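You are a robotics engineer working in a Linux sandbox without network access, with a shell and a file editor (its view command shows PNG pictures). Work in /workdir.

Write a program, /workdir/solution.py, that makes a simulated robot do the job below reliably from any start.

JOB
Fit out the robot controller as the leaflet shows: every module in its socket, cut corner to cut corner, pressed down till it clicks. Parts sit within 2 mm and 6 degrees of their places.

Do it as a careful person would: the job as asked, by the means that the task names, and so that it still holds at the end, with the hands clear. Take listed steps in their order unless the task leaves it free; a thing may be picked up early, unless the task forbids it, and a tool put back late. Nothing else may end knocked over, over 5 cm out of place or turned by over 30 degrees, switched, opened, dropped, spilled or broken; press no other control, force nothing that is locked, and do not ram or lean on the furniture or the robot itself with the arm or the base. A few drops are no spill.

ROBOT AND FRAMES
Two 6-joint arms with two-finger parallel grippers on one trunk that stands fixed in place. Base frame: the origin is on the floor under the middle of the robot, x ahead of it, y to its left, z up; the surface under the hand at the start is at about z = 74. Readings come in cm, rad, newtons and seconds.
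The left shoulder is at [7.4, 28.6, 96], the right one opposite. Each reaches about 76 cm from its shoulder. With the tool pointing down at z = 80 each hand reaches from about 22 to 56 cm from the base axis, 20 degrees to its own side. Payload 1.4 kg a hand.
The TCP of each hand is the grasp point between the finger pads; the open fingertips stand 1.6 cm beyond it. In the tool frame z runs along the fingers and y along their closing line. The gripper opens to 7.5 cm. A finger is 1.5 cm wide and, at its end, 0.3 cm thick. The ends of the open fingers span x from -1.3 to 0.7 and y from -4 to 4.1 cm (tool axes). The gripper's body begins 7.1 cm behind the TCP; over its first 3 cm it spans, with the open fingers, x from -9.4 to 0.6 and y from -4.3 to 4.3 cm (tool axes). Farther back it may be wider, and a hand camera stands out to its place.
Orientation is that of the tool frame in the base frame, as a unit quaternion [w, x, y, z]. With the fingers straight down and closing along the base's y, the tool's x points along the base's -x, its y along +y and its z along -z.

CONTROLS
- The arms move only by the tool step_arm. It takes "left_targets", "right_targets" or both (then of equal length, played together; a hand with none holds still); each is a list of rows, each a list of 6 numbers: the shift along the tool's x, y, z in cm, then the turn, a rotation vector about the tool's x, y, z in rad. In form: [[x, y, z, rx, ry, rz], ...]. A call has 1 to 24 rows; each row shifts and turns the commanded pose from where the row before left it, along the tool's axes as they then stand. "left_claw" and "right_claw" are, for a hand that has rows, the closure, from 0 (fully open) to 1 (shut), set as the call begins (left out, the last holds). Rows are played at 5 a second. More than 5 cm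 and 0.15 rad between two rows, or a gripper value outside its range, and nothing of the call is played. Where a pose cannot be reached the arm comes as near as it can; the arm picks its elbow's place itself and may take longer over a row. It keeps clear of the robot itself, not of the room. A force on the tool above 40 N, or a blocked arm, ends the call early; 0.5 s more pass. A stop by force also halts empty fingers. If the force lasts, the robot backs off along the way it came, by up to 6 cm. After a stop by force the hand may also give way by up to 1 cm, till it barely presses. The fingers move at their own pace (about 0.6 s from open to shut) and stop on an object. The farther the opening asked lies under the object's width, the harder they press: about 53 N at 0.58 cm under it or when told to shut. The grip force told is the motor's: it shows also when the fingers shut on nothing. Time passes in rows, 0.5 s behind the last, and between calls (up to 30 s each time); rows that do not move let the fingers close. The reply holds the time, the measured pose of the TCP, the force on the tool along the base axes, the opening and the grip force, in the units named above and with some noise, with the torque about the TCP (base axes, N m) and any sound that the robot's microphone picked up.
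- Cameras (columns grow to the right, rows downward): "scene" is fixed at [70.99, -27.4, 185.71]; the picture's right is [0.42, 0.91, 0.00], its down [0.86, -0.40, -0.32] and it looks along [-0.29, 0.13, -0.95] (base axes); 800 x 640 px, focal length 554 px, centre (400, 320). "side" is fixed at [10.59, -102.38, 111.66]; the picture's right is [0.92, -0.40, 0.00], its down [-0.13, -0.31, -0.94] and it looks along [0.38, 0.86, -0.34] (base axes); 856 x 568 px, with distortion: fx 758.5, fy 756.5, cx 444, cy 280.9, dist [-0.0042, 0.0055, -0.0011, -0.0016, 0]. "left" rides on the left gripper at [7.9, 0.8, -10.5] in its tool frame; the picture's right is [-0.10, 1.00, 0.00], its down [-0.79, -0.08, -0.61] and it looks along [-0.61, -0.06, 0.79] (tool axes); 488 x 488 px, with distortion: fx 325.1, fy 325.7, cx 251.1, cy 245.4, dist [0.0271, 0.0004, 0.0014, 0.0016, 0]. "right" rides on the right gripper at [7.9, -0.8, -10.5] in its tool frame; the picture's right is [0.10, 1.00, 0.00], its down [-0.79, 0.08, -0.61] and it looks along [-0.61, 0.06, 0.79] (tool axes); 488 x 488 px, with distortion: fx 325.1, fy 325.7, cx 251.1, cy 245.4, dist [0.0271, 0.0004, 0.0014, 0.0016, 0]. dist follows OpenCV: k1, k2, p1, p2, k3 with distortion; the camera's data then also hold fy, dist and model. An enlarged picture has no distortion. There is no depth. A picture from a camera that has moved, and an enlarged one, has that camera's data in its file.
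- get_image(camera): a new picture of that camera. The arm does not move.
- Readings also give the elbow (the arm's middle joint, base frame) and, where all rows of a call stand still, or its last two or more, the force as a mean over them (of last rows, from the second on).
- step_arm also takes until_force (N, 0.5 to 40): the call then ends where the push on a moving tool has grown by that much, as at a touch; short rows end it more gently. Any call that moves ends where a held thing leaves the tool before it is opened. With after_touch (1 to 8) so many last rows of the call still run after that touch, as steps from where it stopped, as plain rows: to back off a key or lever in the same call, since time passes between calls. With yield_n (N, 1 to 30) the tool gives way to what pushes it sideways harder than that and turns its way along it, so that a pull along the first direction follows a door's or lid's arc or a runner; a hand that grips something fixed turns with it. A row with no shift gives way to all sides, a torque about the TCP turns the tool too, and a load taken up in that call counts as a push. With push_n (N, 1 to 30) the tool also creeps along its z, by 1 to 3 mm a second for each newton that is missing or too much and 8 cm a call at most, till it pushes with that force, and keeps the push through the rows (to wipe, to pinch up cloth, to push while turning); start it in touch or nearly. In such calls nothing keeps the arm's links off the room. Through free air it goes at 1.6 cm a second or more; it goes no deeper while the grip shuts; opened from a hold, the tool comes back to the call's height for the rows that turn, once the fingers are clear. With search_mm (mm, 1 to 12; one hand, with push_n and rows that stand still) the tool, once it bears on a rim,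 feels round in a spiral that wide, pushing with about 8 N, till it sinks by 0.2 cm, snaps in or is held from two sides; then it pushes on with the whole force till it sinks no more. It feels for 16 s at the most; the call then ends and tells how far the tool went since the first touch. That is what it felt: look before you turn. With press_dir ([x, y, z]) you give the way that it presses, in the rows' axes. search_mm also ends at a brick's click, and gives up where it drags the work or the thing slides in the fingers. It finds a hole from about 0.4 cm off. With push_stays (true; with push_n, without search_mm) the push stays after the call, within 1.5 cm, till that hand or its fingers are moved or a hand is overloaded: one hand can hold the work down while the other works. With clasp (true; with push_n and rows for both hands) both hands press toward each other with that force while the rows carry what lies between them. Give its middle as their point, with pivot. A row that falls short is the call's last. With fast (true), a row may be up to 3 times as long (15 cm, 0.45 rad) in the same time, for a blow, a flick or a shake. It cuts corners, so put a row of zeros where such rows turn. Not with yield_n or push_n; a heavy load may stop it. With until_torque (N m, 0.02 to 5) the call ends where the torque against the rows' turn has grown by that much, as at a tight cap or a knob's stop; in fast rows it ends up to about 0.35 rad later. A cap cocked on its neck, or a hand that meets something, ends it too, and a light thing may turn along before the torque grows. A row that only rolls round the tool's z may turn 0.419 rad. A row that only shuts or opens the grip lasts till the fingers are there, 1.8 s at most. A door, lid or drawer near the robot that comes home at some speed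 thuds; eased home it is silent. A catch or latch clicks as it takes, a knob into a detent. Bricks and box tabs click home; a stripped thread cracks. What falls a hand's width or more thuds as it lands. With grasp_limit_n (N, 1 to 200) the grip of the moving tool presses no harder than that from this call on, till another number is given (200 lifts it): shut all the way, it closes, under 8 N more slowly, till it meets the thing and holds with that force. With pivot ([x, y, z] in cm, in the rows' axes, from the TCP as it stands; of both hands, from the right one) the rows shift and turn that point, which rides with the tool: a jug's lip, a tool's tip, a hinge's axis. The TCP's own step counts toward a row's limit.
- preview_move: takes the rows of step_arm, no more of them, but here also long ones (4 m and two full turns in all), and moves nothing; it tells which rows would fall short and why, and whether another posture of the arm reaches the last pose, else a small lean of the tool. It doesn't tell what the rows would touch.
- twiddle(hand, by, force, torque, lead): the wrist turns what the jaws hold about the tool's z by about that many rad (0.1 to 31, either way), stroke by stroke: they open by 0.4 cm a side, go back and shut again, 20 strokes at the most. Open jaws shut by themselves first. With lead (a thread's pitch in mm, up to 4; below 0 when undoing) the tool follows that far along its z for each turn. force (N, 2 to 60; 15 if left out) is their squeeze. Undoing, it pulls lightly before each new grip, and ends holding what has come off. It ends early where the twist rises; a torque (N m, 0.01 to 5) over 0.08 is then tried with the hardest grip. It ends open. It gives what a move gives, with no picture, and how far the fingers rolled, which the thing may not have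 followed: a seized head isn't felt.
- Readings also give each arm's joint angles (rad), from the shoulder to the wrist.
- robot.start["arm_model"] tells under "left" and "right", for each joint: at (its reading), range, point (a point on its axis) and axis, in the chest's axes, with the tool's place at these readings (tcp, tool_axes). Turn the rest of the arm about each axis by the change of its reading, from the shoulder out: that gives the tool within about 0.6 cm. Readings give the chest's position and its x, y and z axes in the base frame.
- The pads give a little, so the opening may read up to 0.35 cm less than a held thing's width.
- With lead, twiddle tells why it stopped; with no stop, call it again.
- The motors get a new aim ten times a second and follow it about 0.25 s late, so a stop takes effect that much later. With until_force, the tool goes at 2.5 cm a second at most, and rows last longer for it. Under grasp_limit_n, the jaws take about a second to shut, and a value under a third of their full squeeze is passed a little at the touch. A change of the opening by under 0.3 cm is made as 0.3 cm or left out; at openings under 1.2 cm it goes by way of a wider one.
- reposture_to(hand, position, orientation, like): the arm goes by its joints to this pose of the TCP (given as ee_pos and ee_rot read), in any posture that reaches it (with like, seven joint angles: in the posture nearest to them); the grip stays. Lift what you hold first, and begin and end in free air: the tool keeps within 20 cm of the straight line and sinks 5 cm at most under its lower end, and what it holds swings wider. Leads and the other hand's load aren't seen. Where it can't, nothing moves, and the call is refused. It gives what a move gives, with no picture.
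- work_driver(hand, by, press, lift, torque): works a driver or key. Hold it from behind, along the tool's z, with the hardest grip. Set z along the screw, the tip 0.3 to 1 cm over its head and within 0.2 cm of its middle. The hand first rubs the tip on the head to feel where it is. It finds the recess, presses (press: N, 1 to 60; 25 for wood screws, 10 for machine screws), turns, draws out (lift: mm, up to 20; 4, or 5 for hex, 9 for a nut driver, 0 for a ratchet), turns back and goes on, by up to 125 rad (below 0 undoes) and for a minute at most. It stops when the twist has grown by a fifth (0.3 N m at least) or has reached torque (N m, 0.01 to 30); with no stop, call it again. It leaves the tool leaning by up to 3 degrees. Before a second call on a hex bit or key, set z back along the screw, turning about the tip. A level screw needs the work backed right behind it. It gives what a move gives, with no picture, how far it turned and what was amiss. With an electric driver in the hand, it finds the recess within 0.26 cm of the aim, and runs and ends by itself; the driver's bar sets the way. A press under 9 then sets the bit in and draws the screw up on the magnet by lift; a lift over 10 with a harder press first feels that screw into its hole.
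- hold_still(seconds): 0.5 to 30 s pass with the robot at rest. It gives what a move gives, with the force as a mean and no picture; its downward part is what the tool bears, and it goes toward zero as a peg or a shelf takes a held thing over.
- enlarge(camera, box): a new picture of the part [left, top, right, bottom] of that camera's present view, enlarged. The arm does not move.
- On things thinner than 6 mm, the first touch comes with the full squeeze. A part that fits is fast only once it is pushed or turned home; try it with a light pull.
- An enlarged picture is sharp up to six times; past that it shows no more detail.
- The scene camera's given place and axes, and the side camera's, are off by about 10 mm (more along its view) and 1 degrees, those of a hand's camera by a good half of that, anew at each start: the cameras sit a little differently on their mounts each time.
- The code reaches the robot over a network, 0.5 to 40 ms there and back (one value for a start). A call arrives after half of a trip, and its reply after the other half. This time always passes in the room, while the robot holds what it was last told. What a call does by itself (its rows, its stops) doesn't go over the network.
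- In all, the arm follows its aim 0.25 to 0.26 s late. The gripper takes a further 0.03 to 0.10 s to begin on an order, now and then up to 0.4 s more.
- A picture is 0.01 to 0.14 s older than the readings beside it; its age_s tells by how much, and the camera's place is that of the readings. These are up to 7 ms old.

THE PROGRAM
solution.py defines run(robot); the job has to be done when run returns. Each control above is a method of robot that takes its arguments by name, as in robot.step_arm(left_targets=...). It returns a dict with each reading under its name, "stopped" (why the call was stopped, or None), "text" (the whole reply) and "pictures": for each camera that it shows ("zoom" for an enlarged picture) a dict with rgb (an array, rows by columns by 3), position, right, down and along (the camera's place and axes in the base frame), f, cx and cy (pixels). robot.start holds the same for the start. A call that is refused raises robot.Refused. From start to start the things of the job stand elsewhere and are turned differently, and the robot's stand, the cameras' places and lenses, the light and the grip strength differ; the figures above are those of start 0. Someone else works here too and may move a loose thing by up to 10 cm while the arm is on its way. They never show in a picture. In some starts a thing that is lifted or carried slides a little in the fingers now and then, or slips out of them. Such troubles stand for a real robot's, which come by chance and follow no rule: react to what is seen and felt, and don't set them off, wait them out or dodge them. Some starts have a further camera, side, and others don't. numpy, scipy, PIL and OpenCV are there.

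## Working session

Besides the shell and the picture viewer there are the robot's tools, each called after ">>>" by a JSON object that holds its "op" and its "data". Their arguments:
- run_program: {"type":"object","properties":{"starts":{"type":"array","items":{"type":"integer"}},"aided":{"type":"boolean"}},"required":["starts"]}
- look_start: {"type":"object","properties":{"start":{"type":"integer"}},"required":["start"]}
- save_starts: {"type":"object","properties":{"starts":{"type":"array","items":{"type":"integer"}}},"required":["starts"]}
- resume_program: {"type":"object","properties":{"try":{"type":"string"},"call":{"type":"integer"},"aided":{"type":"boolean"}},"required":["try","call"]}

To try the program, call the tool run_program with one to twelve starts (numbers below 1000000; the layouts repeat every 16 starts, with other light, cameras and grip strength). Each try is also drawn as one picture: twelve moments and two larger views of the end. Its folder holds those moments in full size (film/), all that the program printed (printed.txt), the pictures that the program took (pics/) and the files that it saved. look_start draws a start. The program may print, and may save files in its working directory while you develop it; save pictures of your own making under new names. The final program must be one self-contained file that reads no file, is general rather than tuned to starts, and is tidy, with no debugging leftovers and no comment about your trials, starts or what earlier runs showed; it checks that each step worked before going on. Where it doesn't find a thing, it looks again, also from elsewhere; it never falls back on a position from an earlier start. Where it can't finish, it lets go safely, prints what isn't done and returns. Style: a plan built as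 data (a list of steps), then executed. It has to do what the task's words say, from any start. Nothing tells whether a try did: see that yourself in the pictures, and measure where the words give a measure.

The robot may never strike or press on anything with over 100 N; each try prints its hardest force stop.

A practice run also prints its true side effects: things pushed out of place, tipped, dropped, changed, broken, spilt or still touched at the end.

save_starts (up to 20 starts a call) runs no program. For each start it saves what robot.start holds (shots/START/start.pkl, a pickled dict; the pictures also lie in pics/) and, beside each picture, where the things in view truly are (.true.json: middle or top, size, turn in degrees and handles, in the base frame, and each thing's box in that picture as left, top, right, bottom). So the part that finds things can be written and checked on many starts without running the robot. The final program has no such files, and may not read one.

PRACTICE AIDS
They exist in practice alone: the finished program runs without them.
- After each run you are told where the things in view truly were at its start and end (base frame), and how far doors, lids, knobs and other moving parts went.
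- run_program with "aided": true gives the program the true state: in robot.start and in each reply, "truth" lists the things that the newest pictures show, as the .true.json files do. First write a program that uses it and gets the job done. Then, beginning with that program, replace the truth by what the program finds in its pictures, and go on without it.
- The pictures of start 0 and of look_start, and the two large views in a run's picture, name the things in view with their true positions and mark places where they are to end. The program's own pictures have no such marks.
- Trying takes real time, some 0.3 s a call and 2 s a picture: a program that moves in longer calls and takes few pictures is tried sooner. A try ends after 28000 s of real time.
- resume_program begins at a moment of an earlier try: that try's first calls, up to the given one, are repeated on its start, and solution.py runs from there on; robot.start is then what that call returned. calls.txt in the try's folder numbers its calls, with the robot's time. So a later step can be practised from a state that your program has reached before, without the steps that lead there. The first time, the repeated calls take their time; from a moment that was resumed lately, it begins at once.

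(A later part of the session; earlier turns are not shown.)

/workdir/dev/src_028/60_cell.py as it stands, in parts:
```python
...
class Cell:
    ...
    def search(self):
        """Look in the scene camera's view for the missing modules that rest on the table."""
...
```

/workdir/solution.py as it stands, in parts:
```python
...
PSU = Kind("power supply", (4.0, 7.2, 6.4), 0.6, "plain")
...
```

>>> {"op": "run_program", "data": {"starts": [132,133,134,135,136,137,138,139,140,141,142,143]}}

```text
start 132: the program ran to its end; ended at 1740 s after 1374 calls; force stops 0; side effects: none; picture: runs/028_start132/film.png
truly, at the start (base frame, cm): power supply middle [42.1, 29.4, 76.0], turned 146.0 degrees; processor module middle [50.3, -26.2, 75.0], turned -44.0 degrees; large amplifier middle [56.0, 26.8, 77.5], turned -83.0 degrees; small amplifier middle [52.9, -36.2, 75.0], turned 64.0 degrees; large amplifier middle [51.3, 34.8, 75.3], turned 6.0 degrees; small amplifier middle [36.5, -23.1, 75.0], turned 106.0 degrees; large amplifier middle [64.5, 35.8, 75.3], turned -10.0 degrees; small amplifier middle [30.6, -37.4, 75.0], turned -64.0 degrees; safety relay middle [61.1, 58.2, 75.1], turned 77.0 degrees; fuse carrier middle [23.1, 34.2, 74.7], turned 72.0 degrees; safety relay middle [32.0, 36.3, 75.1], turned -156.0 degrees; fuse carrier middle [31.2, 11.6, 74.7], turned 167.0 degrees; backup battery middle [64.3, -31.5, 75.2], turned -111.0 degrees; green terminal block middle [53.8, -44.0, 74.9], turned -108.0 degrees; red terminal block middle [38.8, -10.3, 74.9], turned -135.0 degrees; grey terminal block middle [74.8, -37.3, 74.9], turned -9.0 degrees
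truly, at the end (base frame, cm): power supply middle [54.1, 20.0, 78.4], turned -90.0 degrees; processor module middle [54.1, 14.8, 78.4], turned -90.0 degrees; large amplifier middle [54.1, 10.3, 78.7], turned -90.0 degrees; small amplifier middle [54.1, -3.5, 78.0], turned -90.0 degrees; large amplifier middle [54.1, 5.6, 78.7], turned -90.0 degrees; small amplifier middle [54.1, -7.6, 78.0], turned -90.0 degrees; large amplifier middle [54.1, 0.9, 78.7], turned -90.0 degrees; small amplifier middle [54.1, -11.7, 78.0], turned -90.0 degrees; safety relay middle [45.3, 16.2, 77.3], turned -90.0 degrees; fuse carrier middle [45.3, 7.6, 76.8], turned -90.0 degrees; safety relay middle [45.3, 20.8, 77.3], turned -90.0 degrees; fuse carrier middle [45.3, 11.6, 76.8], turned -90.0 degrees; backup battery middle [45.3, 3.2, 77.2], turned -90.0 degrees; green terminal block middle [45.3, -1.6, 76.7], turned -90.0 degrees; red terminal block middle [45.3, -6.3, 76.7], turned -90.0 degrees; grey terminal block middle [45.3, -11.0, 76.7], turned -90.0 degrees
X1: a module has slipped out of the right hand.
Every module has clicked into its socket.

start 133: the program ran to its end; ended at 1485 s after 1238 calls; force stops 0; side effects: none; picture: runs/028_start133/film.png
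truly, at the start (base frame, cm): power supply middle [48.2, 33.5, 76.0], turned 103.0 degrees; processor module middle [22.4, -31.6, 75.0], turned 60.0 degrees; large amplifier middle [72.3, 46.8, 75.3], turned -24.0 degrees; small amplifier middle [48.2, -24.8, 75.0], turned -122.0 degrees; large amplifier middle [35.7, 49.3, 75.3], turned 28.0 degrees; small amplifier middle [36.5, -41.8, 75.0], turned 154.0 degrees; large amplifier middle [54.6, 44.7, 75.3], turned 13.0 degrees; small amplifier middle [58.5, -32.9, 75.0], turned 48.0 degrees; safety relay middle [57.6, 26.6, 75.1], turned 87.0 degrees; fuse carrier middle [27.8, 1.3, 74.7], turned -48.0 degrees; safety relay middle [31.4, 35.8, 75.1], turned 175.0 degrees; fuse carrier middle [33.8, 16.0, 74.7], turned 105.0 degrees; backup battery middle [49.8, -45.4, 75.2], turned -8.0 degrees; green terminal block middle [32.7, -4.8, 74.9], turned -42.0 degrees; red terminal block middle [62.5, -24.7, 74.9], turned 128.0 degrees; grey terminal block middle [32.4, -13.0, 74.9], turned 36.0 degrees
truly, at the end (base frame, cm): power supply middle [54.1, 15.0, 78.4], turned -90.0 degrees; processor module middle [54.1, 9.8, 78.4], turned -90.0 degrees; large amplifier middle [54.1, -4.1, 78.7], turned -90.0 degrees; small amplifier middle [54.1, -16.7, 78.0], turned -90.0 degrees; large amplifier middle [54.1, 5.3, 78.7], turned -90.0 degrees; small amplifier middle [54.1, -12.6, 78.0], turned -90.0 degrees; large amplifier middle [54.1, 0.6, 78.7], turned -90.0 degrees; small amplifier middle [54.1, -8.5, 78.1], turned -90.0 degrees; safety relay middle [45.3, 11.2, 77.3], turned -90.0 degrees; fuse carrier middle [45.3, 6.6, 76.8], turned -90.0 degrees; safety relay middle [45.3, 15.8, 77.3], turned -90.0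 degrees; fuse carrier middle [45.3, 2.6, 76.8], turned -90.0 degrees; backup battery middle [45.3, -1.8, 77.2], turned -90.0 degrees; green terminal block middle [45.3, -6.6, 76.7], turned -90.0 degrees; red terminal block middle [45.3, -11.3, 76.7], turned -90.0 degrees; grey terminal block middle [45.3, -16.0, 76.7], turned -90.0 degrees
Every module has clicked into its socket.

start 134: the program ran to its end; ended at 1673 s after 1356 calls; force stops 0; side effects: none; picture: runs/028_start134/film.png
truly, at the start (base frame, cm): power supply middle [41.3, 36.4, 76.0], turned -21.0 degrees; processor module middle [46.0, -38.4, 75.0], turned -29.0 degrees; large amplifier middle [48.2, 47.6, 75.3], turned -27.0 degrees; small amplifier middle [32.3, -12.4, 75.0], turned -165.0 degrees; large amplifier middle [64.2, 9.0, 75.3], turned -11.0 degrees; small amplifier middle [57.7, -42.3, 75.0], turned 16.0 degrees; large amplifier middle [33.8, 14.1, 75.3], turned -86.0 degrees; small amplifier middle [66.3, -32.2, 75.0], turned 100.0 degrees; safety relay middle [57.5, 30.1, 75.1], turned 160.0 degrees; fuse carrier middle [71.2, 30.6, 74.7], turned -103.0 degrees; safety relay middle [57.3, 40.1, 75.1], turned -89.0 degrees; fuse carrier middle [52.9, 20.7, 74.7], turned -33.0 degrees; backup battery middle [32.6, -35.5, 75.2], turned -51.0 degrees; green terminal block middle [48.2, -47.4, 74.9], turned 31.0 degrees; red terminal block middle [40.3, -50.5, 74.9], turned -84.0 degrees; grey terminal block middle [69.3, -50.2, 74.9], turned -7.0 degrees
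truly, at the end (base frame, cm): power supply middle [54.1, 10.0, 78.4], turned -90.0 degrees; processor module middle [54.1, 4.8, 78.4], turned -90.0 degrees; large amplifier middle [54.1, -4.4, 78.7], turned -90.0 degrees; small amplifier middle [54.1, -21.7, 78.0], turned -90.0 degrees; large amplifier middle [54.1, 0.2, 78.7], turned -90.0 degrees; small amplifier middle [54.1, -17.6, 78.0], turned -90.0 degrees; large amplifier middle [54.1, -9.1, 78.7], turned -90.0 degrees; small amplifier middle [54.1, -13.5, 78.0], turned -90.0 degrees; safety relay middle [45.3, 6.2, 77.3], turned -90.0 degrees; fuse carrier middle [45.3, -2.4, 76.8], turned -90.0 degrees; safety relay middle [45.3, 10.8, 77.3], turned -90.0 degrees; fuse carrier middle [45.3, 1.6, 76.9], turned -90.0 degrees; backup battery middle [45.3, -6.8, 77.2], turned -90.0 degrees; green terminal block middle [45.3, -11.6, 76.7], turned -90.0 degrees; red terminal block middle [45.3, -16.3, 76.7], turned -90.0 degrees; grey terminal block middle [45.3, -21.0, 76.8], turned -90.0 degrees
PSU: the large amplifier lies otherwise than planned for.
PSU: the large amplifier needed a closer look.
PSU: the large amplifier lies otherwise than planned for.
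BAT: the backup battery needed a closer look.
Every module has clicked into its socket.

start 135: the program ran to its end; ended at 1618 s after 1305 calls; force stops 1, the hardest at 40 N; side effects: none; picture: runs/028_start135/film.png
truly, at the start (base frame, cm): power supply middle [47.4, 52.4, 76.0], turned 32.0 degrees; processor module middle [44.4, -53.4, 75.0], turned 24.0 degrees; large amplifier middle [61.2, 20.3, 75.3], turned -127.0 degrees; small amplifier middle [29.6, -45.3, 75.0], turned 9.0 degrees; large amplifier middle [47.0, 22.0, 75.3], turned -34.0 degrees; small amplifier middle [55.3, -48.1, 75.0], turned -141.0 degrees; large amplifier middle [65.2, 37.0, 75.3], turned -159.0 degrees; small amplifier middle [68.3, -39.0, 75.0], turned -117.0 degrees; safety relay middle [29.2, 9.2, 75.1], turned 71.0 degrees; fuse carrier middle [53.0, 29.7, 74.7], turned -98.0 degrees; safety relay middle [34.1, 38.7, 75.1], turned -96.0 degrees; fuse carrier middle [38.2, 22.1, 74.7], turned 157.0 degrees; backup battery middle [32.6, -7.5, 75.2], turned 22.0 degrees; green terminal block middle [32.9, -31.8, 74.9], turned 88.0 degrees; red terminal block middle [42.7, -29.3, 74.9], turned 172.0 degrees; grey terminal block middle [32.6, -21.0, 74.9], turned 34.0 degrees
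truly, at the end (base frame, cm): power supply middle [54.1, 10.0, 78.4], turned -90.0 degrees; processor module middle [54.1, 4.8, 78.4], turned -90.0 degrees; large amplifier middle [54.1, -4.4, 78.7], turned -90.0 degrees; small amplifier middle [54.1, -13.5, 78.1], turned -90.0 degrees; large amplifier middle [54.1, 0.3, 78.7], turned -90.0 degrees; small amplifier middle [54.1, -17.6, 78.0], turned -90.0 degrees; large amplifier middle [54.1, -9.1, 78.7], turned -90.0 degrees; small amplifier middle [54.1, -21.7, 78.0], turned -90.0 degrees; safety relay middle [45.3, 6.2, 77.3], turned -90.0 degrees; fuse carrier middle [45.3, -2.4, 76.8], turned -90.0 degrees; safety relay middle [45.3, 10.8, 77.3], turned -90.0 degrees; fuse carrier middle [45.3, 1.6, 76.8], turned -90.0 degrees; backup battery middle [45.3, -6.8, 77.2], turned -90.0 degrees; green terminal block middle [45.3, -11.6, 76.7], turned -90.0 degrees; red terminal block middle [45.3, -16.3, 76.7], turned -90.0 degrees; grey terminal block middle [45.3, -21.0, 76.7], turned -90.0 degrees
Every module has clicked into its socket.

start 136: the program ran to its end; ended at 2054 s after 1573 calls; force stops 1, the hardest at 40 N; side effects: none; picture: runs/028_start136/film.png
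truly, at the start (base frame, cm): power supply middle [68.3, 39.0, 76.0], turned -17.0 degrees; processor module middle [62.9, -29.5, 75.0], turned -119.0 degrees; large amplifier middle [35.2, 9.7, 75.3], turned -113.0 degrees; small amplifier middle [46.5, -26.8, 75.0], turned -75.0 degrees; large amplifier middle [34.0, 47.5, 75.3], turned 146.0 degrees; small amplifier middle [49.5, -46.3, 75.0], turned 23.0 degrees; large amplifier middle [64.2, 23.4, 75.3], turned -16.0 degrees; small amplifier middle [25.3, -23.6, 75.0], turned 21.0 degrees; safety relay middle [45.5, 34.1, 75.1], turned -122.0 degrees; fuse carrier middle [53.6, 43.0, 74.7], turned 102.0 degrees; safety relay middle [51.7, 50.8, 75.1], turned -46.0 degrees; fuse carrier middle [27.2, 23.6, 74.7], turned 161.0 degrees; backup battery middle [29.5, -8.1, 75.2], turned -69.0 degrees; green terminal block middle [37.7, -22.9, 74.9], turned -69.0 degrees; red terminal block middle [66.5, -47.0, 74.9], turned 37.0 degrees; grey terminal block middle [70.2, -38.6, 74.9], turned 62.0 degrees
truly, at the end (base frame, cm): power supply middle [54.1, 20.0, 78.4], turned -90.0 degrees; processor module middle [54.1, 14.8, 78.4], turned -90.0 degrees; large amplifier middle [54.1, 0.9, 78.7], turned -90.0 degrees; small amplifier middle [54.1, -7.6, 78.0], turned -90.0 degrees; large amplifier middle [54.1, 10.3, 78.7], turned -90.0 degrees; small amplifier middle [54.1, -3.5, 78.0], turned -90.0 degrees; large amplifier middle [54.1, 5.6, 78.8], turned -90.0 degrees; small amplifier middle [54.1, -11.8, 78.0], turned -90.0 degrees; safety relay middle [45.3, 20.8, 77.3], turned -90.0 degrees; fuse carrier middle [45.3, 11.6, 76.8], turned -90.0 degrees; safety relay middle [45.3, 16.2, 77.3], turned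 -90.0 degrees; fuse carrier middle [45.3, 7.6, 76.8], turned -90.0 degrees; backup battery middle [45.3, 3.2, 77.2], turned -90.0 degrees; green terminal block middle [45.3, -1.6, 76.7], turned -90.0 degrees; red terminal block middle [45.3, -6.3, 76.7], turned -90.0 degrees; grey terminal block middle [45.3, -11.0, 76.7], turned -90.0 degrees
J3: the left arm was stopped on its way.
BAT: the backup battery needed a closer look.
Every module has clicked into its socket.

start 137: the program ran to its end; ended at 1802 s after 1473 calls; force stops 1, the hardest at 40 N; side effects: none; picture: runs/028_start137/film.png
truly, at the start (base frame, cm): power supply middle [66.5, 45.3, 76.0], turned -29.0 degrees; processor module middle [34.7, -33.4, 75.0], turned -9.0 degrees; large amplifier middle [61.9, 30.2, 75.3], turned -32.0 degrees; small amplifier middle [59.6, -32.8, 75.0], turned -85.0 degrees; large amplifier middle [48.3, 55.5, 75.3], turned 113.0 degrees; small amplifier middle [49.2, -33.3, 75.0], turned -78.0 degrees; large amplifier middle [33.4, 36.0, 75.3], turned -79.0 degrees; small amplifier middle [31.3, -17.9, 75.0], turned -23.0 degrees; safety relay middle [45.9, 42.1, 75.1], turned 42.0 degrees; fuse carrier middle [45.5, 33.4, 74.7], turned -84.0 degrees; safety relay middle [55.2, 43.9, 75.1], turned 2.0 degrees; fuse carrier middle [31.4, 9.4, 74.7], turned 0.0 degrees; backup battery middle [44.6, -22.5, 75.2], turned -164.0 degrees; green terminal block middle [33.6, -4.4, 74.9], turned -90.0 degrees; red terminal block middle [69.0, -38.4, 74.9], turned 135.0 degrees; grey terminal block middle [46.9, -47.1, 74.9], turned 7.0 degrees
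truly, at the end (base frame, cm): power supply middle [54.1, 20.2, 78.6], turned -90.0 degrees; processor module middle [54.1, 14.8, 78.4], turned -90.0 degrees; large amplifier middle [54.1, 0.9, 78.8], turned -90.0 degrees; small amplifier middle [54.1, -11.7, 78.0], turned -91.0 degrees; large amplifier middle [54.1, 5.6, 78.7], turned -90.0 degrees; small amplifier middle [54.1, -3.5, 78.0], turned -90.0 degrees; large amplifier middle [54.1, 10.3, 78.7], turned -90.0 degrees; small amplifier middle [54.1, -7.6, 78.0], turned -90.0 degrees; safety relay middle [45.3, 16.2, 77.3], turned -90.0 degrees; fuse carrier middle [45.3, 7.6, 76.8], turned -90.0 degrees; safety relay middle [45.3, 20.8, 77.4], turned -90.0 degrees; fuse carrier middle [45.3, 11.6, 76.8], turned -90.0 degrees; backup battery middle [45.3, 3.2, 77.2], turned -90.0 degrees; green terminal block middle [45.3, -1.6, 76.7], turned -90.0 degrees; red terminal block middle [45.3, -6.3, 76.7], turned -90.0 degrees; grey terminal block middle [45.3, -11.0, 76.7], turned -91.0 degrees
J3: the left arm does not get to its place.
J3: the left arm was stopped on its way.
J3: the large amplifier lies otherwise than planned for.
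J6: the small amplifier is not where it was.
BAT: the backup battery needed a closer look.
Every module has clicked into its socket.

start 138: the program ran to its end; ended at 1868 s after 1461 calls; force stops 0; side effects: none; picture: runs/028_start138/film.png
truly, at the start (base frame, cm): power supply middle [33.8, 9.4, 76.0], turned -87.0 degrees; processor module middle [26.1, -45.7, 75.0], turned 62.0 degrees; large amplifier middle [60.8, 33.9, 75.3], turned -148.0 degrees; small amplifier middle [23.7, -22.2, 75.0], turned -17.0 degrees; large amplifier middle [69.1, 19.3, 75.3], turned -79.0 degrees; small amplifier middle [35.8, -46.7, 75.0], turned 90.0 degrees; large amplifier middle [48.3, 44.1, 75.3], turned 76.0 degrees; small amplifier middle [44.0, -35.5, 76.8], turned -56.0 degrees; safety relay middle [62.5, -6.6, 75.1], turned -9.0 degrees; fuse carrier middle [46.8, 29.8, 74.7], turned -95.0 degrees; safety relay middle [58.3, 22.8, 75.1], turned -63.0 degrees; fuse carrier middle [33.8, 23.2, 74.7], turned -66.0 degrees; backup battery middle [54.9, -39.9, 75.2], turned 43.0 degrees; green terminal block middle [65.9, -38.8, 74.9], turned -26.0 degrees; red terminal block middle [57.6, -46.1, 74.9], turned -79.0 degrees; grey terminal block middle [51.5, -52.3, 74.9], turned -139.0 degrees
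truly, at the end (base frame, cm): power supply middle [54.1, 10.0, 78.4], turned -90.0 degrees; processor module middle [54.1, 4.8, 78.4], turned -90.0 degrees; large amplifier middle [54.1, -9.1, 78.7], turned -90.0 degrees; small amplifier middle [54.1, -21.7, 78.0], turned -90.0 degrees; large amplifier middle [54.1, 0.3, 78.7], turned -90.0 degrees; small amplifier middle [54.1, -17.6, 78.0], turned -90.0 degrees; large amplifier middle [54.1, -4.4, 78.7], turned -90.0 degrees; small amplifier middle [54.1, -13.5, 78.0], turned -90.0 degrees; safety relay middle [45.3, 10.8, 77.3], turned -90.0 degrees; fuse carrier middle [45.3, -2.4, 76.8], turned -90.0 degrees; safety relay middle [45.3, 6.2, 77.3], turned -90.0 degrees; fuse carrier middle [45.3, 1.6, 76.8], turned -90.0 degrees; backup battery middle [45.3, -6.8, 77.2], turned -90.0 degrees; green terminal block middle [45.3, -11.6, 76.7], turned -90.0 degrees; red terminal block middle [45.3, -16.3, 76.7], turned -90.0 degrees; grey terminal block middle [45.3, -21.0, 76.7], turned -91.0 degrees
PSU: the power supply is not where it was.
Every module has clicked into its socket.

start 139: the program ran to its end; ended at 1789 s after 1400 calls; force stops 2, the hardest at 40 N; side effects: none; picture: runs/028_start139/film.png
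truly, at the start (base frame, cm): power supply middle [51.8, 27.3, 76.0], turned -138.0 degrees; processor module middle [65.4, -32.9, 75.0], turned -7.0 degrees; large amplifier middle [44.0, 43.5, 75.3], turned -65.0 degrees; small amplifier middle [37.9, 1.8, 75.0], turned 122.0 degrees; large amplifier middle [76.6, 35.2, 75.3], turned -126.0 degrees; small amplifier middle [49.5, -27.7, 75.0], turned -90.0 degrees; large amplifier middle [70.1, 52.8, 75.3], turned -83.0 degrees; small amplifier middle [34.4, -9.8, 75.0], turned -81.0 degrees; safety relay middle [71.7, 22.1, 75.1], turned -67.0 degrees; fuse carrier middle [57.2, 37.9, 74.7], turned 148.0 degrees; safety relay middle [40.1, 19.8, 75.1], turned -2.0 degrees; fuse carrier middle [64.4, 26.3, 74.7], turned -113.0 degrees; backup battery middle [57.0, -34.1, 75.2], turned 166.0 degrees; green terminal block middle [40.7, -32.2, 74.9], turned 58.0 degrees; red terminal block middle [60.6, -47.0, 74.9], turned -82.0 degrees; grey terminal block middle [36.8, -50.4, 74.9], turned 115.0 degrees
truly, at the end (base frame, cm): power supply middle [59.1, 15.0, 78.5], turned -90.0 degrees; processor module middle [59.1, 9.8, 78.4], turned -90.0 degrees; large amplifier middle [59.1, 5.3, 78.7], turned -90.0 degrees; small amplifier middle [59.1, -8.5, 78.0], turned -90.0 degrees; large amplifier middle [59.1, -4.1, 78.7], turned -90.0 degrees; small amplifier middle [59.1, -12.6, 78.0], turned -90.0 degrees; large amplifier middle [59.1, 0.6, 78.7], turned -90.0 degrees; small amplifier middle [59.1, -16.7, 78.0], turned -90.0 degrees; safety relay middle [50.3, 11.2, 77.3], turned -90.0 degrees; fuse carrier middle [50.3, 2.6, 76.8], turned -90.0 degrees; safety relay middle [50.3, 15.8, 77.3], turned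 -90.0 degrees; fuse carrier middle [50.3, 6.6, 76.8], turned -90.0 degrees; backup battery middle [50.3, -1.8, 77.2], turned -90.0 degrees; green terminal block middle [50.3, -6.6, 76.7], turned -90.0 degrees; red terminal block middle [50.3, -11.3, 76.7], turned -90.0 degrees; grey terminal block middle [50.3, -16.0, 76.8], turned -90.0 degrees
PSU: the power supply needed a closer look.
Every module has clicked into its socket.

start 140: the program ran to its end; ended at 2018 s after 1593 calls; force stops 1, the hardest at 55 N; side effects: none; picture: runs/028_start140/film.png
truly, at the start (base frame, cm): power supply middle [46.5, 52.6, 76.0], turned -71.0 degrees; processor module middle [55.3, -23.1, 75.0], turned 35.0 degrees; large amplifier middle [33.4, 9.0, 75.3], turned 58.0 degrees; small amplifier middle [36.7, -2.1, 75.0], turned -6.0 degrees; large amplifier middle [61.5, 35.6, 75.3], turned -154.0 degrees; small amplifier middle [37.9, -20.7, 75.0], turned 28.0 degrees; large amplifier middle [57.2, 49.3, 75.3], turned 168.0 degrees; small amplifier middle [76.5, -32.1, 75.0], turned 56.0 degrees; safety relay middle [65.5, 51.8, 75.1], turned -135.0 degrees; fuse carrier middle [52.7, 30.6, 74.7], turned 29.0 degrees; safety relay middle [26.4, 33.7, 75.1], turned -54.0 degrees; fuse carrier middle [44.5, 28.6, 74.7], turned -151.0 degrees; backup battery middle [47.7, -48.1, 75.2], turned 50.0 degrees; green terminal block middle [54.9, -36.3, 74.9], turned -102.0 degrees; red terminal block middle [59.3, -31.6, 74.9], turned 170.0 degrees; grey terminal block middle [41.7, -30.1, 74.9], turned -119.0 degrees
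truly, at the end (base frame, cm): power supply middle [59.1, 20.0, 78.4], turned -90.0 degrees; processor module middle [59.1, 14.8, 78.4], turned -90.0 degrees; large amplifier middle [59.1, 10.3, 78.7], turned -90.0 degrees; small amplifier middle [59.1, -7.6, 78.0], turned -90.0 degrees; large amplifier middle [59.0, 0.8, 78.9], turned -90.0 degrees; small amplifier middle [59.1, -3.5, 78.0], turned -90.0 degrees; large amplifier middle [59.1, 5.5, 78.7], turned -90.0 degrees; small amplifier middle [59.1, -11.7, 78.0], turned -90.0 degrees; safety relay middle [50.3, 16.2, 77.3], turned -90.0 degrees; fuse carrier middle [50.3, 7.6, 76.9], turned -90.0 degrees; safety relay middle [50.3, 20.8, 77.3], turned -90.0 degrees; fuse carrier middle [50.3, 11.6, 76.8], turned -91.0 degrees; backup battery middle [50.3, 3.2, 77.2], turned -90.0 degrees; green terminal block middle [50.3, -1.6, 76.7], turned -90.0 degrees; red terminal block middle [50.3, -6.3, 76.7], turned -90.0 degrees; grey terminal block middle [50.3, -11.0, 76.7], turned -91.0 degrees
PSU: the power supply is not where it was.
J1: the left arm was stopped on its way.
J4: the small amplifier lies otherwise than planned for.
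J5: the small amplifier lies otherwise than planned for.
K2: the safety relay lies otherwise than planned for.
K2: the safety relay is not where it was.
K2: the safety relay lies otherwise than planned for.
K2: the safety relay lies otherwise than planned for.
BAT: the backup battery lies otherwise than planned for.
Every module has clicked into its socket.

start 141: the program ran to its end; ended at 1836 s after 1485 calls; force stops 2, the hardest at 40 N; side effects: none; picture: runs/028_start141/film.png
truly, at the start (base frame, cm): power supply middle [71.4, 33.9, 76.0], turned 108.0 degrees; processor module middle [54.6, -56.4, 75.0], turned 129.0 degrees; large amplifier middle [33.4, -16.0, 75.3], turned 92.0 degrees; small amplifier middle [33.2, -45.0, 75.0], turned -120.0 degrees; large amplifier middle [26.3, 20.3, 75.3], turned 107.0 degrees; small amplifier middle [31.8, -27.8, 75.0], turned 62.0 degrees; large amplifier middle [51.7, 23.5, 75.3], turned 49.0 degrees; small amplifier middle [31.2, -56.2, 75.0], turned -34.0 degrees; safety relay middle [39.2, 23.2, 75.1], turned 139.0 degrees; fuse carrier middle [52.3, 35.4, 74.7], turned -48.0 degrees; safety relay middle [64.9, 46.0, 75.1], turned -92.0 degrees; fuse carrier middle [58.5, 14.3, 74.7], turned -79.0 degrees; backup battery middle [59.6, -35.3, 75.2], turned -139.0 degrees; green terminal block middle [48.9, -35.6, 74.9], turned 32.0 degrees; red terminal block middle [58.2, -46.2, 74.9], turned -65.0 degrees; grey terminal block middle [44.3, -60.0, 74.9], turned 133.0 degrees
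truly, at the end (base frame, cm): power supply middle [54.1, 5.0, 78.4], turned -90.0 degrees; processor module middle [54.1, -0.3, 78.4], turned -90.0 degrees; large amplifier middle [54.1, -4.7, 78.8], turned -90.0 degrees; small amplifier middle [54.1, -22.6, 78.1], turned -90.0 degrees; large amplifier middle [54.1, -14.1, 78.8], turned -90.0 degrees; small amplifier middle [54.1, -26.7, 78.0], turned -90.0 degrees; large amplifier middle [54.1, -9.4, 78.7], turned -90.0 degrees; small amplifier middle [54.1, -18.6, 78.0], turned -90.0 degrees; safety relay middle [45.3, 5.8, 77.3], turned -90.0 degrees; fuse carrier middle [45.3, -3.4, 76.8], turned -90.0 degrees; safety relay middle [45.3, 1.2, 77.3], turned -90.0 degrees; fuse carrier middle [45.3, -7.4, 76.8], turned -90.0 degrees; backup battery middle [45.3, -11.8, 77.2], turned -90.0 degrees; green terminal block middle [45.3, -16.6, 76.7], turned -90.0 degrees; red terminal block middle [45.3, -21.3, 76.7], turned -90.0 degrees; grey terminal block middle [45.3, -26.0, 76.8], turned -90.0 degrees
J6: a module has slipped out of the right hand.
BAT: the backup battery needed a closer look.
X1: a module has slipped out of the right hand.
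Every module has clicked into its socket.

start 142: the program ran to its end; ended at 1713 s after 1369 calls; force stops 0; side effects: none; picture: runs/028_start142/film.png
truly, at the start (base frame, cm): power supply middle [63.9, 45.0, 76.0], turned 49.0 degrees; processor module middle [54.4, -37.8, 75.0], turned -140.0 degrees; large amplifier middle [62.5, 20.8, 75.3], turned -138.0 degrees; small amplifier middle [57.2, -28.2, 75.0], turned -19.0 degrees; large amplifier middle [51.6, 44.2, 75.3], turned -97.0 degrees; small amplifier middle [36.7, -56.6, 75.0], turned 170.0 degrees; large amplifier middle [51.6, 31.0, 75.3], turned -117.0 degrees; small amplifier middle [24.7, -32.3, 75.0], turned 16.0 degrees; safety relay middle [30.9, 33.7, 75.1], turned -22.0 degrees; fuse carrier middle [37.3, 43.2, 74.7], turned -111.0 degrees; safety relay middle [27.7, 12.8, 75.1], turned 40.0 degrees; fuse carrier middle [50.2, 21.8, 74.7], turned 104.0 degrees; backup battery middle [36.2, -30.7, 75.2], turned 66.0 degrees; green terminal block middle [37.8, -16.0, 74.9], turned -104.0 degrees; red terminal block middle [29.6, -11.9, 74.9], turned 117.0 degrees; grey terminal block middle [70.5, -42.2, 74.9], turned 66.0 degrees
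truly, at the end (base frame, cm): power supply middle [54.1, 10.0, 78.5], turned -90.0 degrees; processor module middle [54.1, 4.8, 78.4], turned -90.0 degrees; large amplifier middle [54.1, -9.2, 78.7], turned -90.0 degrees; small amplifier middle [54.1, -17.6, 78.0], turned -90.0 degrees; large amplifier middle [54.1, 0.2, 78.8], turned -90.0 degrees; small amplifier middle [54.1, -13.5, 78.0], turned -90.0 degrees; large amplifier middle [54.1, -4.5, 78.7], turned -90.0 degrees; small amplifier middle [54.1, -21.7, 78.0], turned -90.0 degrees; safety relay middle [45.3, 10.8, 77.3], turned -90.0 degrees; fuse carrier middle [45.3, 1.6, 76.8], turned -90.0 degrees; safety relay middle [45.3, 6.2, 77.3], turned -90.0 degrees; fuse carrier middle [45.3, -2.4, 76.8], turned -91.0 degrees; backup battery middle [45.3, -6.8, 77.2], turned -90.0 degrees; green terminal block middle [45.3, -11.6, 76.7], turned -90.0 degrees; red terminal block middle [45.3, -16.3, 76.7], turned -91.0 degrees; grey terminal block middle [45.3, -21.0, 76.7], turned -90.0 degrees
BAT: the backup battery needed a closer look.
Every module has clicked into its socket.

start 143: the program ran to its end; ended at 1666 s after 1353 calls; force stops 0; side effects: none; picture: runs/028_start143/film.png
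truly, at the start (base frame, cm): power supply middle [46.5, 37.9, 76.0], turned -5.0 degrees; processor module middle [29.8, -29.4, 75.0], turned -169.0 degrees; large amplifier middle [34.4, 34.6, 75.3], turned 177.0 degrees; small amplifier middle [29.9, 10.0, 75.0], turned -101.0 degrees; large amplifier middle [34.6, 55.6, 75.3], turned 164.0 degrees; small amplifier middle [32.3, -6.1, 75.0], turned 100.0 degrees; large amplifier middle [51.3, 51.6, 75.3], turned -27.0 degrees; small amplifier middle [54.4, -21.9, 75.0], turned -163.0 degrees; safety relay middle [59.4, 60.8, 75.1], turned 76.0 degrees; fuse carrier middle [63.5, 40.0, 74.7], turned -174.0 degrees; safety relay middle [37.3, 3.2, 75.1], turned 179.0 degrees; fuse carrier middle [66.0, 33.8, 74.7], turned 135.0 degrees; backup battery middle [45.8, -26.0, 75.2], turned -18.0 degrees; green terminal block middle [46.4, -34.8, 74.9], turned 101.0 degrees; red terminal block middle [43.1, -17.1, 74.9], turned 124.0 degrees; grey terminal block middle [60.6, -32.5, 74.9], turned -56.0 degrees
truly, at the end (base frame, cm): power supply middle [54.1, 25.0, 78.4], turned -90.0 degrees; processor module middle [54.1, 19.8, 78.4], turned -90.0 degrees; large amplifier middle [54.1, 15.3, 78.7], turned -90.0 degrees; small amplifier middle [54.1, -2.6, 78.0], turned -90.0 degrees; large amplifier middle [54.1, 10.5, 78.7], turned -90.0 degrees; small amplifier middle [54.1, 1.5, 78.0], turned -89.0 degrees; large amplifier middle [54.1, 6.0, 78.7], turned -90.0 degrees; small amplifier middle [54.1, -6.7, 78.0], turned -90.0 degrees; safety relay middle [45.3, 21.2, 77.3], turned -90.0 degrees; fuse carrier middle [45.3, 16.6, 76.8], turned -90.0 degrees; safety relay middle [45.3, 25.8, 77.3], turned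 -90.0 degrees; fuse carrier middle [45.3, 12.6, 76.9], turned -90.0 degrees; backup battery middle [45.3, 8.2, 77.2], turned -90.0 degrees; green terminal block middle [45.3, 3.4, 76.7], turned -90.0 degrees; red terminal block middle [45.3, -1.3, 76.7], turned -90.0 degrees; grey terminal block middle [45.3, -6.0, 76.7], turned -90.0 degrees
BAT: the backup battery needed a closer look.
Every module has clicked into its socket.
```

```bash
cd /workdir
md5sum solution.py; ls runs/028_start137 runs/028_start137/film; head -5 runs/028_start137/calls.txt | cut -c1-250; grep -n -i "snap\|stopp\|pop\|limit" runs/028_start137/calls.txt | head -30 | cut -c1-220
```

```text
bfd03ddedf696e5212c051f7f26ba839  solution.py
runs/028_start137:
calls.txt
film
film.png
pics
printed.txt
solution.py

runs/028_start137/film:
00_0s.png
01_185s.png
02_534s.png
03_739s.png
04_927s.png
05_1076s.png
06_1257s.png
07_1424s.png
08_1541s.png
09_1616s.png
10_1749s.png
11_1802s.png
1 4.0 s step_arm
2 8.3 s step_arm
3 8.3 s get_image
4 8.7 s enlarge
5 9.2 s enlarge
```

View /workdir/runs/028_start137/film.png

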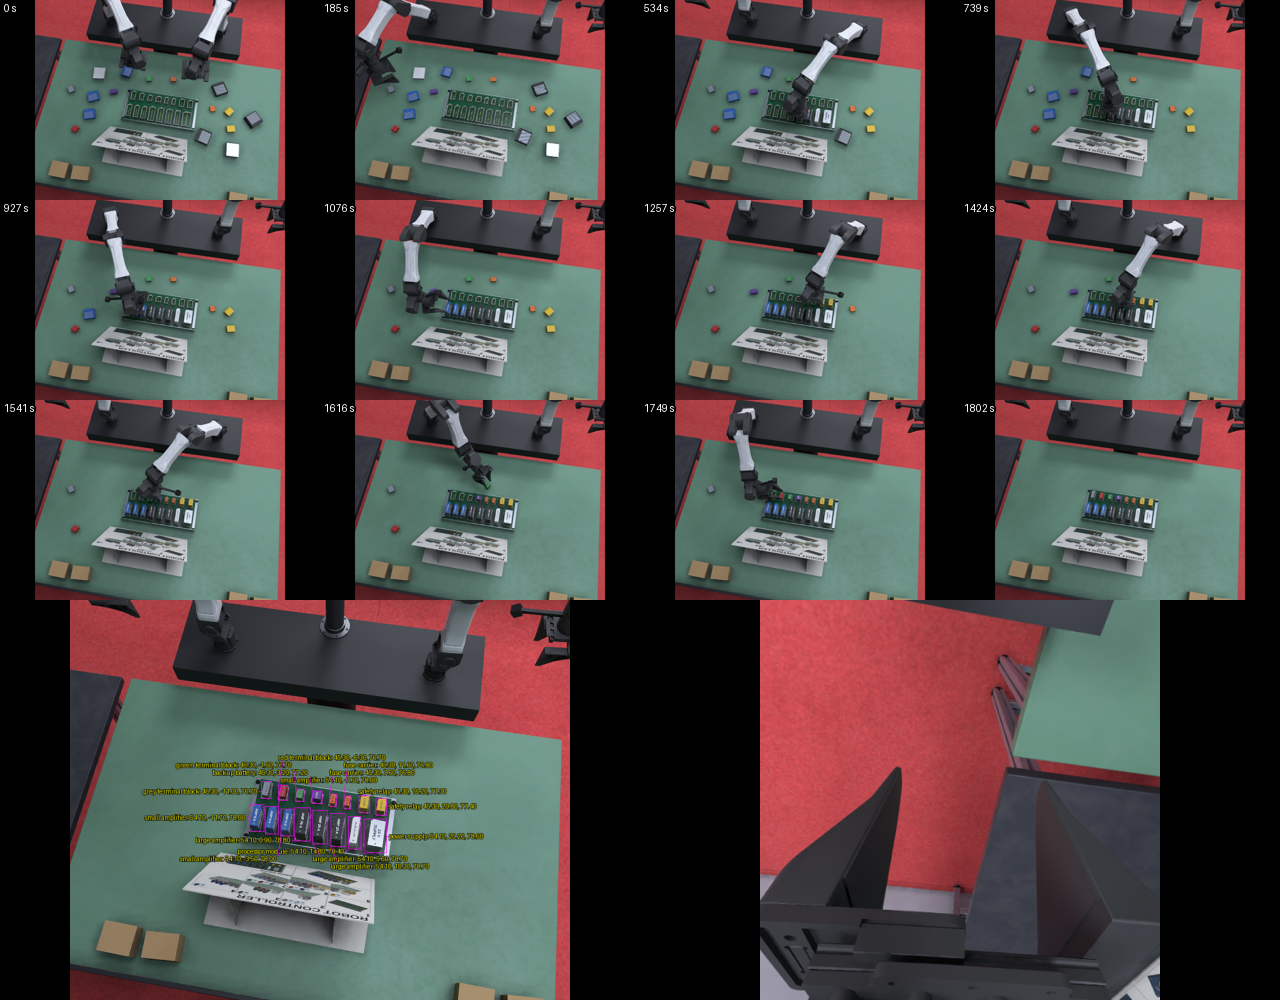

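```bash
cd /workdir/dev; cat > s1.py <<'EOF'
import pickle,glob,sys,numpy as np
def recs(d):
    f=open(d+'/rec.pkl','rb');out=[]
    while 1:
        try: out.append(pickle.load(f))
        except EOFError: return out
R=recs('/workdir/runs/027_start124')
last=[e for n,kw,e in R if e.get('truth') and kw.get('camera')=='scene' and n=='get_image'][-1]
t=last['truth'];print(type(t)); 
for x in (t if isinstance(t,list) else t['things'])[:20]: print(x)
EOF
python s1.py | cut -c1-330; ls ../runs/028_start137/pics | wc -l; ls ../runs/028_start137/pics | head -5; for d in ../runs/0{19,20,21,22,23,24,26,27}_*; do python - $d <<'EOF'
import pickle,sys,os
d=sys.argv[1]
if os.path.exists(d+'/rec.pkl'):
    f=open(d+'/rec.pkl','rb')
    try:
        for i in range(4): n,kw,e=pickle.load(f)
        print(d[8:],'truth' in e,end='; ')
    except EOFError: pass
EOF
done
```

```text
<class 'list'>
{'name': 'power supply', 'centre': [59.1, 19.9, 78.5], 'size': [4.0, 7.2, 6.4], 'yaw': -90.0, 'tilt': 2, 'foot_top_z': [75.2, 81.7]}
{'name': 'processor module', 'centre': [59.1, 14.8, 78.4], 'size': [2.0, 7.2, 6.4], 'yaw': -90.0, 'tilt': 0, 'foot_top_z': [75.2, 81.6]}
{'name': 'large amplifier', 'centre': [59.1, 10.2, 78.8], 'size': [2.6, 7.2, 7.0], 'yaw': -90.0, 'tilt': 1, 'foot_top_z': [75.2, 82.4]}
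{'name': 'small amplifier', 'centre': [59.1, -11.7, 78.0], 'size': [2.0, 6.0, 5.6], 'yaw': -90.0, 'tilt': 1, 'foot_top_z': [75.2, 80.9]}
{'name': 'large amplifier', 'centre': [59.0, 1.0, 78.8], 'size': [2.6, 7.2, 7.0], 'yaw': -90.0, 'tilt': 3, 'foot_top_z': [75.2, 82.5]}
{'name': 'small amplifier', 'centre': [59.1, -3.5, 78.0], 'size': [2.0, 6.0, 5.6], 'yaw': -90.0, 'tilt': 0, 'foot_top_z': [75.2, 80.8]}
{'name': 'large amplifier', 'centre': [59.1, 5.5, 78.8], 'size': [2.6, 7.2, 7.0], 'yaw': -90.0, 'tilt': 1, 'foot_top_z': [75.2, 82.3]}
{'name': 'small amplifier', 'centre': [59.1, -7.6, 78.0], 'size': [2.0, 6.0, 5.6], 'yaw': -90.0, 'tilt': 1, 'foot_top_z': [75.2, 80.9]}
{'name': 'safety relay', 'centre': [50.3, 16.2, 77.3], 'size': [2.2, 3.6, 4.2], 'yaw': -90.0, 'tilt': 0, 'foot_top_z': [75.2, 79.4]}
{'name': 'fuse carrier', 'centre': [50.3, 7.6, 76.8], 'size': [1.4, 2.8, 3.2], 'yaw': -90.0, 'tilt': 1, 'foot_top_z': [75.2, 78.4]}
{'name': 'safety relay', 'centre': [50.3, 20.8, 77.3], 'size': [2.2, 3.6, 4.2], 'yaw': -90.0, 'tilt': 0, 'foot_top_z': [75.2, 79.4]}
{'name': 'fuse carrier', 'centre': [50.3, 11.6, 76.8], 'size': [1.4, 2.8, 3.2], 'yaw': -91.0, 'tilt': 0, 'foot_top_z': [75.2, 78.4]}
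{'name': 'backup battery', 'centre': [50.3, 3.2, 77.2], 'size': [2.4, 2.4, 4.0], 'yaw': -90.0, 'tilt': 1, 'foot_top_z': [75.2, 79.2]}
{'name': 'green terminal block', 'centre': [50.3, -1.7, 76.7], 'size': [1.8, 2.7, 3.0], 'yaw': -90.0, 'tilt': 2, 'foot_top_z': [75.2, 78.3]}
{'name': 'red terminal block', 'centre': [50.3, -6.3, 76.7], 'size': [1.8, 3.4, 3.0], 'yaw': -90.0, 'tilt': 2, 'foot_top_z': [75.2, 78.3]}
{'name': 'grey terminal block', 'centre': [50.3, -11.0, 76.7], 'size': [1.8, 4.2, 3.0], 'yaw': -90.0, 'tilt': 1, 'foot_top_z': [75.2, 78.3]}
644
000_left.json
000_left.png
000_right.json
000_right.png
000_scene.json
020_start32 True; 020_start33 True; 020_start34 True; 020_start35 True; 020_start36 True; 020_start37 True; 020_start38 True; 020_start39 True; 020_start40 True; 020_start42 True; 020_start43 True; 020_start44 True; 021_start17 False; 021_start18 False; 021_start19 False; 021_start20 False; 021_start21 False; 021_start22 False; 021_start23 False; 021_start25 False; 021_start26 False; 021_start29 False; 021_start30 False; 021_start31 False; 022_start29 False; 023_start108 False; 023_start109 False; 023_start110 False; 023_start111 False; 023_start112 False; 023_start113 False; 023_start114 False; 023_start115 False; 023_start116 False; 023_start117 False; 023_start118 False; 023_start119 False; 024_start108 True; 024_start112 True; 024_start113 True; 024_start114 True; 024_start115 True; 024_start117 True; 026_start120 True; 026_start121 True; 026_start122 True; 026_start127 True; 027_start120 True; 027_start122 True; 027_start124 True; 027_start125 True; 027_start127 True; 027_start128 True; 
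```

```bash
cd /workdir/dev; cat > s2.py <<'EOF'
import pickle,glob,sys,re,numpy as np
def recs(d):
    f=open(d+'/rec.pkl','rb');out=[]
    while 1:
        try: out.append(pickle.load(f))
        except EOFError: return out
rows=[]
for d in sorted(sum([glob.glob(f'/workdir/runs/{a}*') for a in sys.argv[1:]],[])):
    R=recs(d);L=open(d+'/log.txt').read().split('\n')
    seen=[(i+1,e['truth']) for i,(n,kw,e) in enumerate(R) if isinstance(e.get('truth'),list) and e['truth']]
    num=lambda l:int(l[1:].split()[0])
    for i,l in enumerate(L):
        if 'PRESS home' not in l: continue
        n=num(l);plan=next(x for x in L[i::-1] if 'PLAN' in x)
        hand='left' if ' left ' in plan else 'right';pos=np.array(R[n-1][2][hand+'_ee_pos'])
        sock=plan.split()[-1] if 'tamp' in plan else re.search(r'-> (\S+)',plan).group(1)
        name={'PSU':'power supply','CPU':'processor module','BAT':'backup battery','X1':'green terminal block','X2':'red terminal block','X3':'grey terminal block'}.get(sock) or {'K':'safety relay','F':'fuse carrier'}.get(sock[0]) or ('large amplifier' if sock[1] in '123' else 'small amplifier')
        track=[]
        fin=[t for m,ts in seen[-60:] for t in ts if t['name']==name and 'centre' in t]
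        fin=sorted({round(t['centre'][1]):t for t in fin if abs(t['foot_top_z'][0]-75.2)<.4}.values(),key=lambda t:-t['centre'][1])
        k=(int(sock[1])-1)%3 if sock[0] in 'JKF' else 0
        if k>=len(fin): continue
        for m,ts in seen:
            if m<=n: continue
            for t in ts:
                if t['name']==name and 'centre' in t and np.linalg.norm(np.subtract(t['centre'],fin[k]['centre']))<1:
                    v=(*t['centre'],t['tilt'])
                    if not track or track[-1][1]!=v: track.append((m,v))
        if not track: continue
        z0=75.2+fin[k]['size'][2]/2
        g='tamp' if 'tamp' in plan else re.search(r'(\S+) ->',plan).group(1)
        rows.append(dict(run=d[14:],n=n,sock=sock,g=g,hand=hand,track=track,dz=track[-1][1][2]-z0,tilt=track[-1][1][3],lines=L[i-3:i]))
pickle.dump(rows,open('s2.pkl','wb'))
print(len(rows),'changed later',sum(len(r['track'])>1 for r in rows))
for kind in ('tamp','grasp'):
    rr=[r for r in rows if (r['g']=='tamp')==(kind=='tamp')]
    print(kind,len(rr),'tilt',np.bincount([r['tilt'] for r in rr]),'dz',np.bincount([int(round(r['dz']*10)) for r in rr]))
for r in rows:
    if r['tilt']>=2 and r['sock'][0] in 'PCJ' or r['dz']>0.15 or max(v[3] for _,v in r['track'])>=3: print(r['run'],r['n'],r['sock'],r['g'],r['hand'],r['track'][:5])
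EOF
python s2.py 020 024 026 027 | cut -c1-220
```

```text
427 changed later 17
tamp 172 tilt [109  48   9   5   1] dz [158  14]
grasp 255 tilt [172  76   6   0   1] dz [239  16]
020_start32 288 CPU y45 right [(289, (54.1, 0.0, 78.5, 5)), (290, (54.1, 0.0, 78.5, 4))]
020_start33 823 J6 y40 right [(824, (54.1, -11.8, 78.0, 2))]
020_start34 750 J3 x30 right [(751, (59.1, -9.1, 78.7, 0)), (826, (59.1, -9.0, 78.7, 2))]
024_start108 869 J3 tamp right [(870, (59.0, 0.9, 78.8, 2))]
024_start108 1824 F2 tamp right [(1825, (50.2, 7.5, 76.9, 4))]
024_start112 1229 K1 tamp left [(1230, (45.2, 5.8, 77.4, 3))]
024_start114 1015 J3 tamp right [(1016, (59.2, -9.1, 78.8, 2))]
026_start122 586 J2 x20 right [(587, (54.0, -4.4, 78.8, 2))]
026_start122 912 J5 y40 right [(913, (54.1, -17.7, 78.0, 2))]
027_start122 1145 K1 tamp left [(1146, (45.4, 10.7, 77.4, 3))]
027_start122 1751 X1 tamp right [(1752, (45.3, -11.6, 76.7, 3))]
027_start124 319 PSU x30 left [(320, (59.1, 19.9, 78.4, 1)), (1578, (59.1, 19.9, 78.5, 2))]
027_start124 1019 J3 tamp right [(1020, (59.0, 0.8, 78.8, 2)), (1225, (59.0, 1.0, 78.8, 3))]
027_start127 515 J1 tamp left [(516, (54.0, 15.3, 78.8, 2))]
027_start127 1537 F2 tamp left [(1538, (45.3, 12.6, 76.8, 3))]
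```

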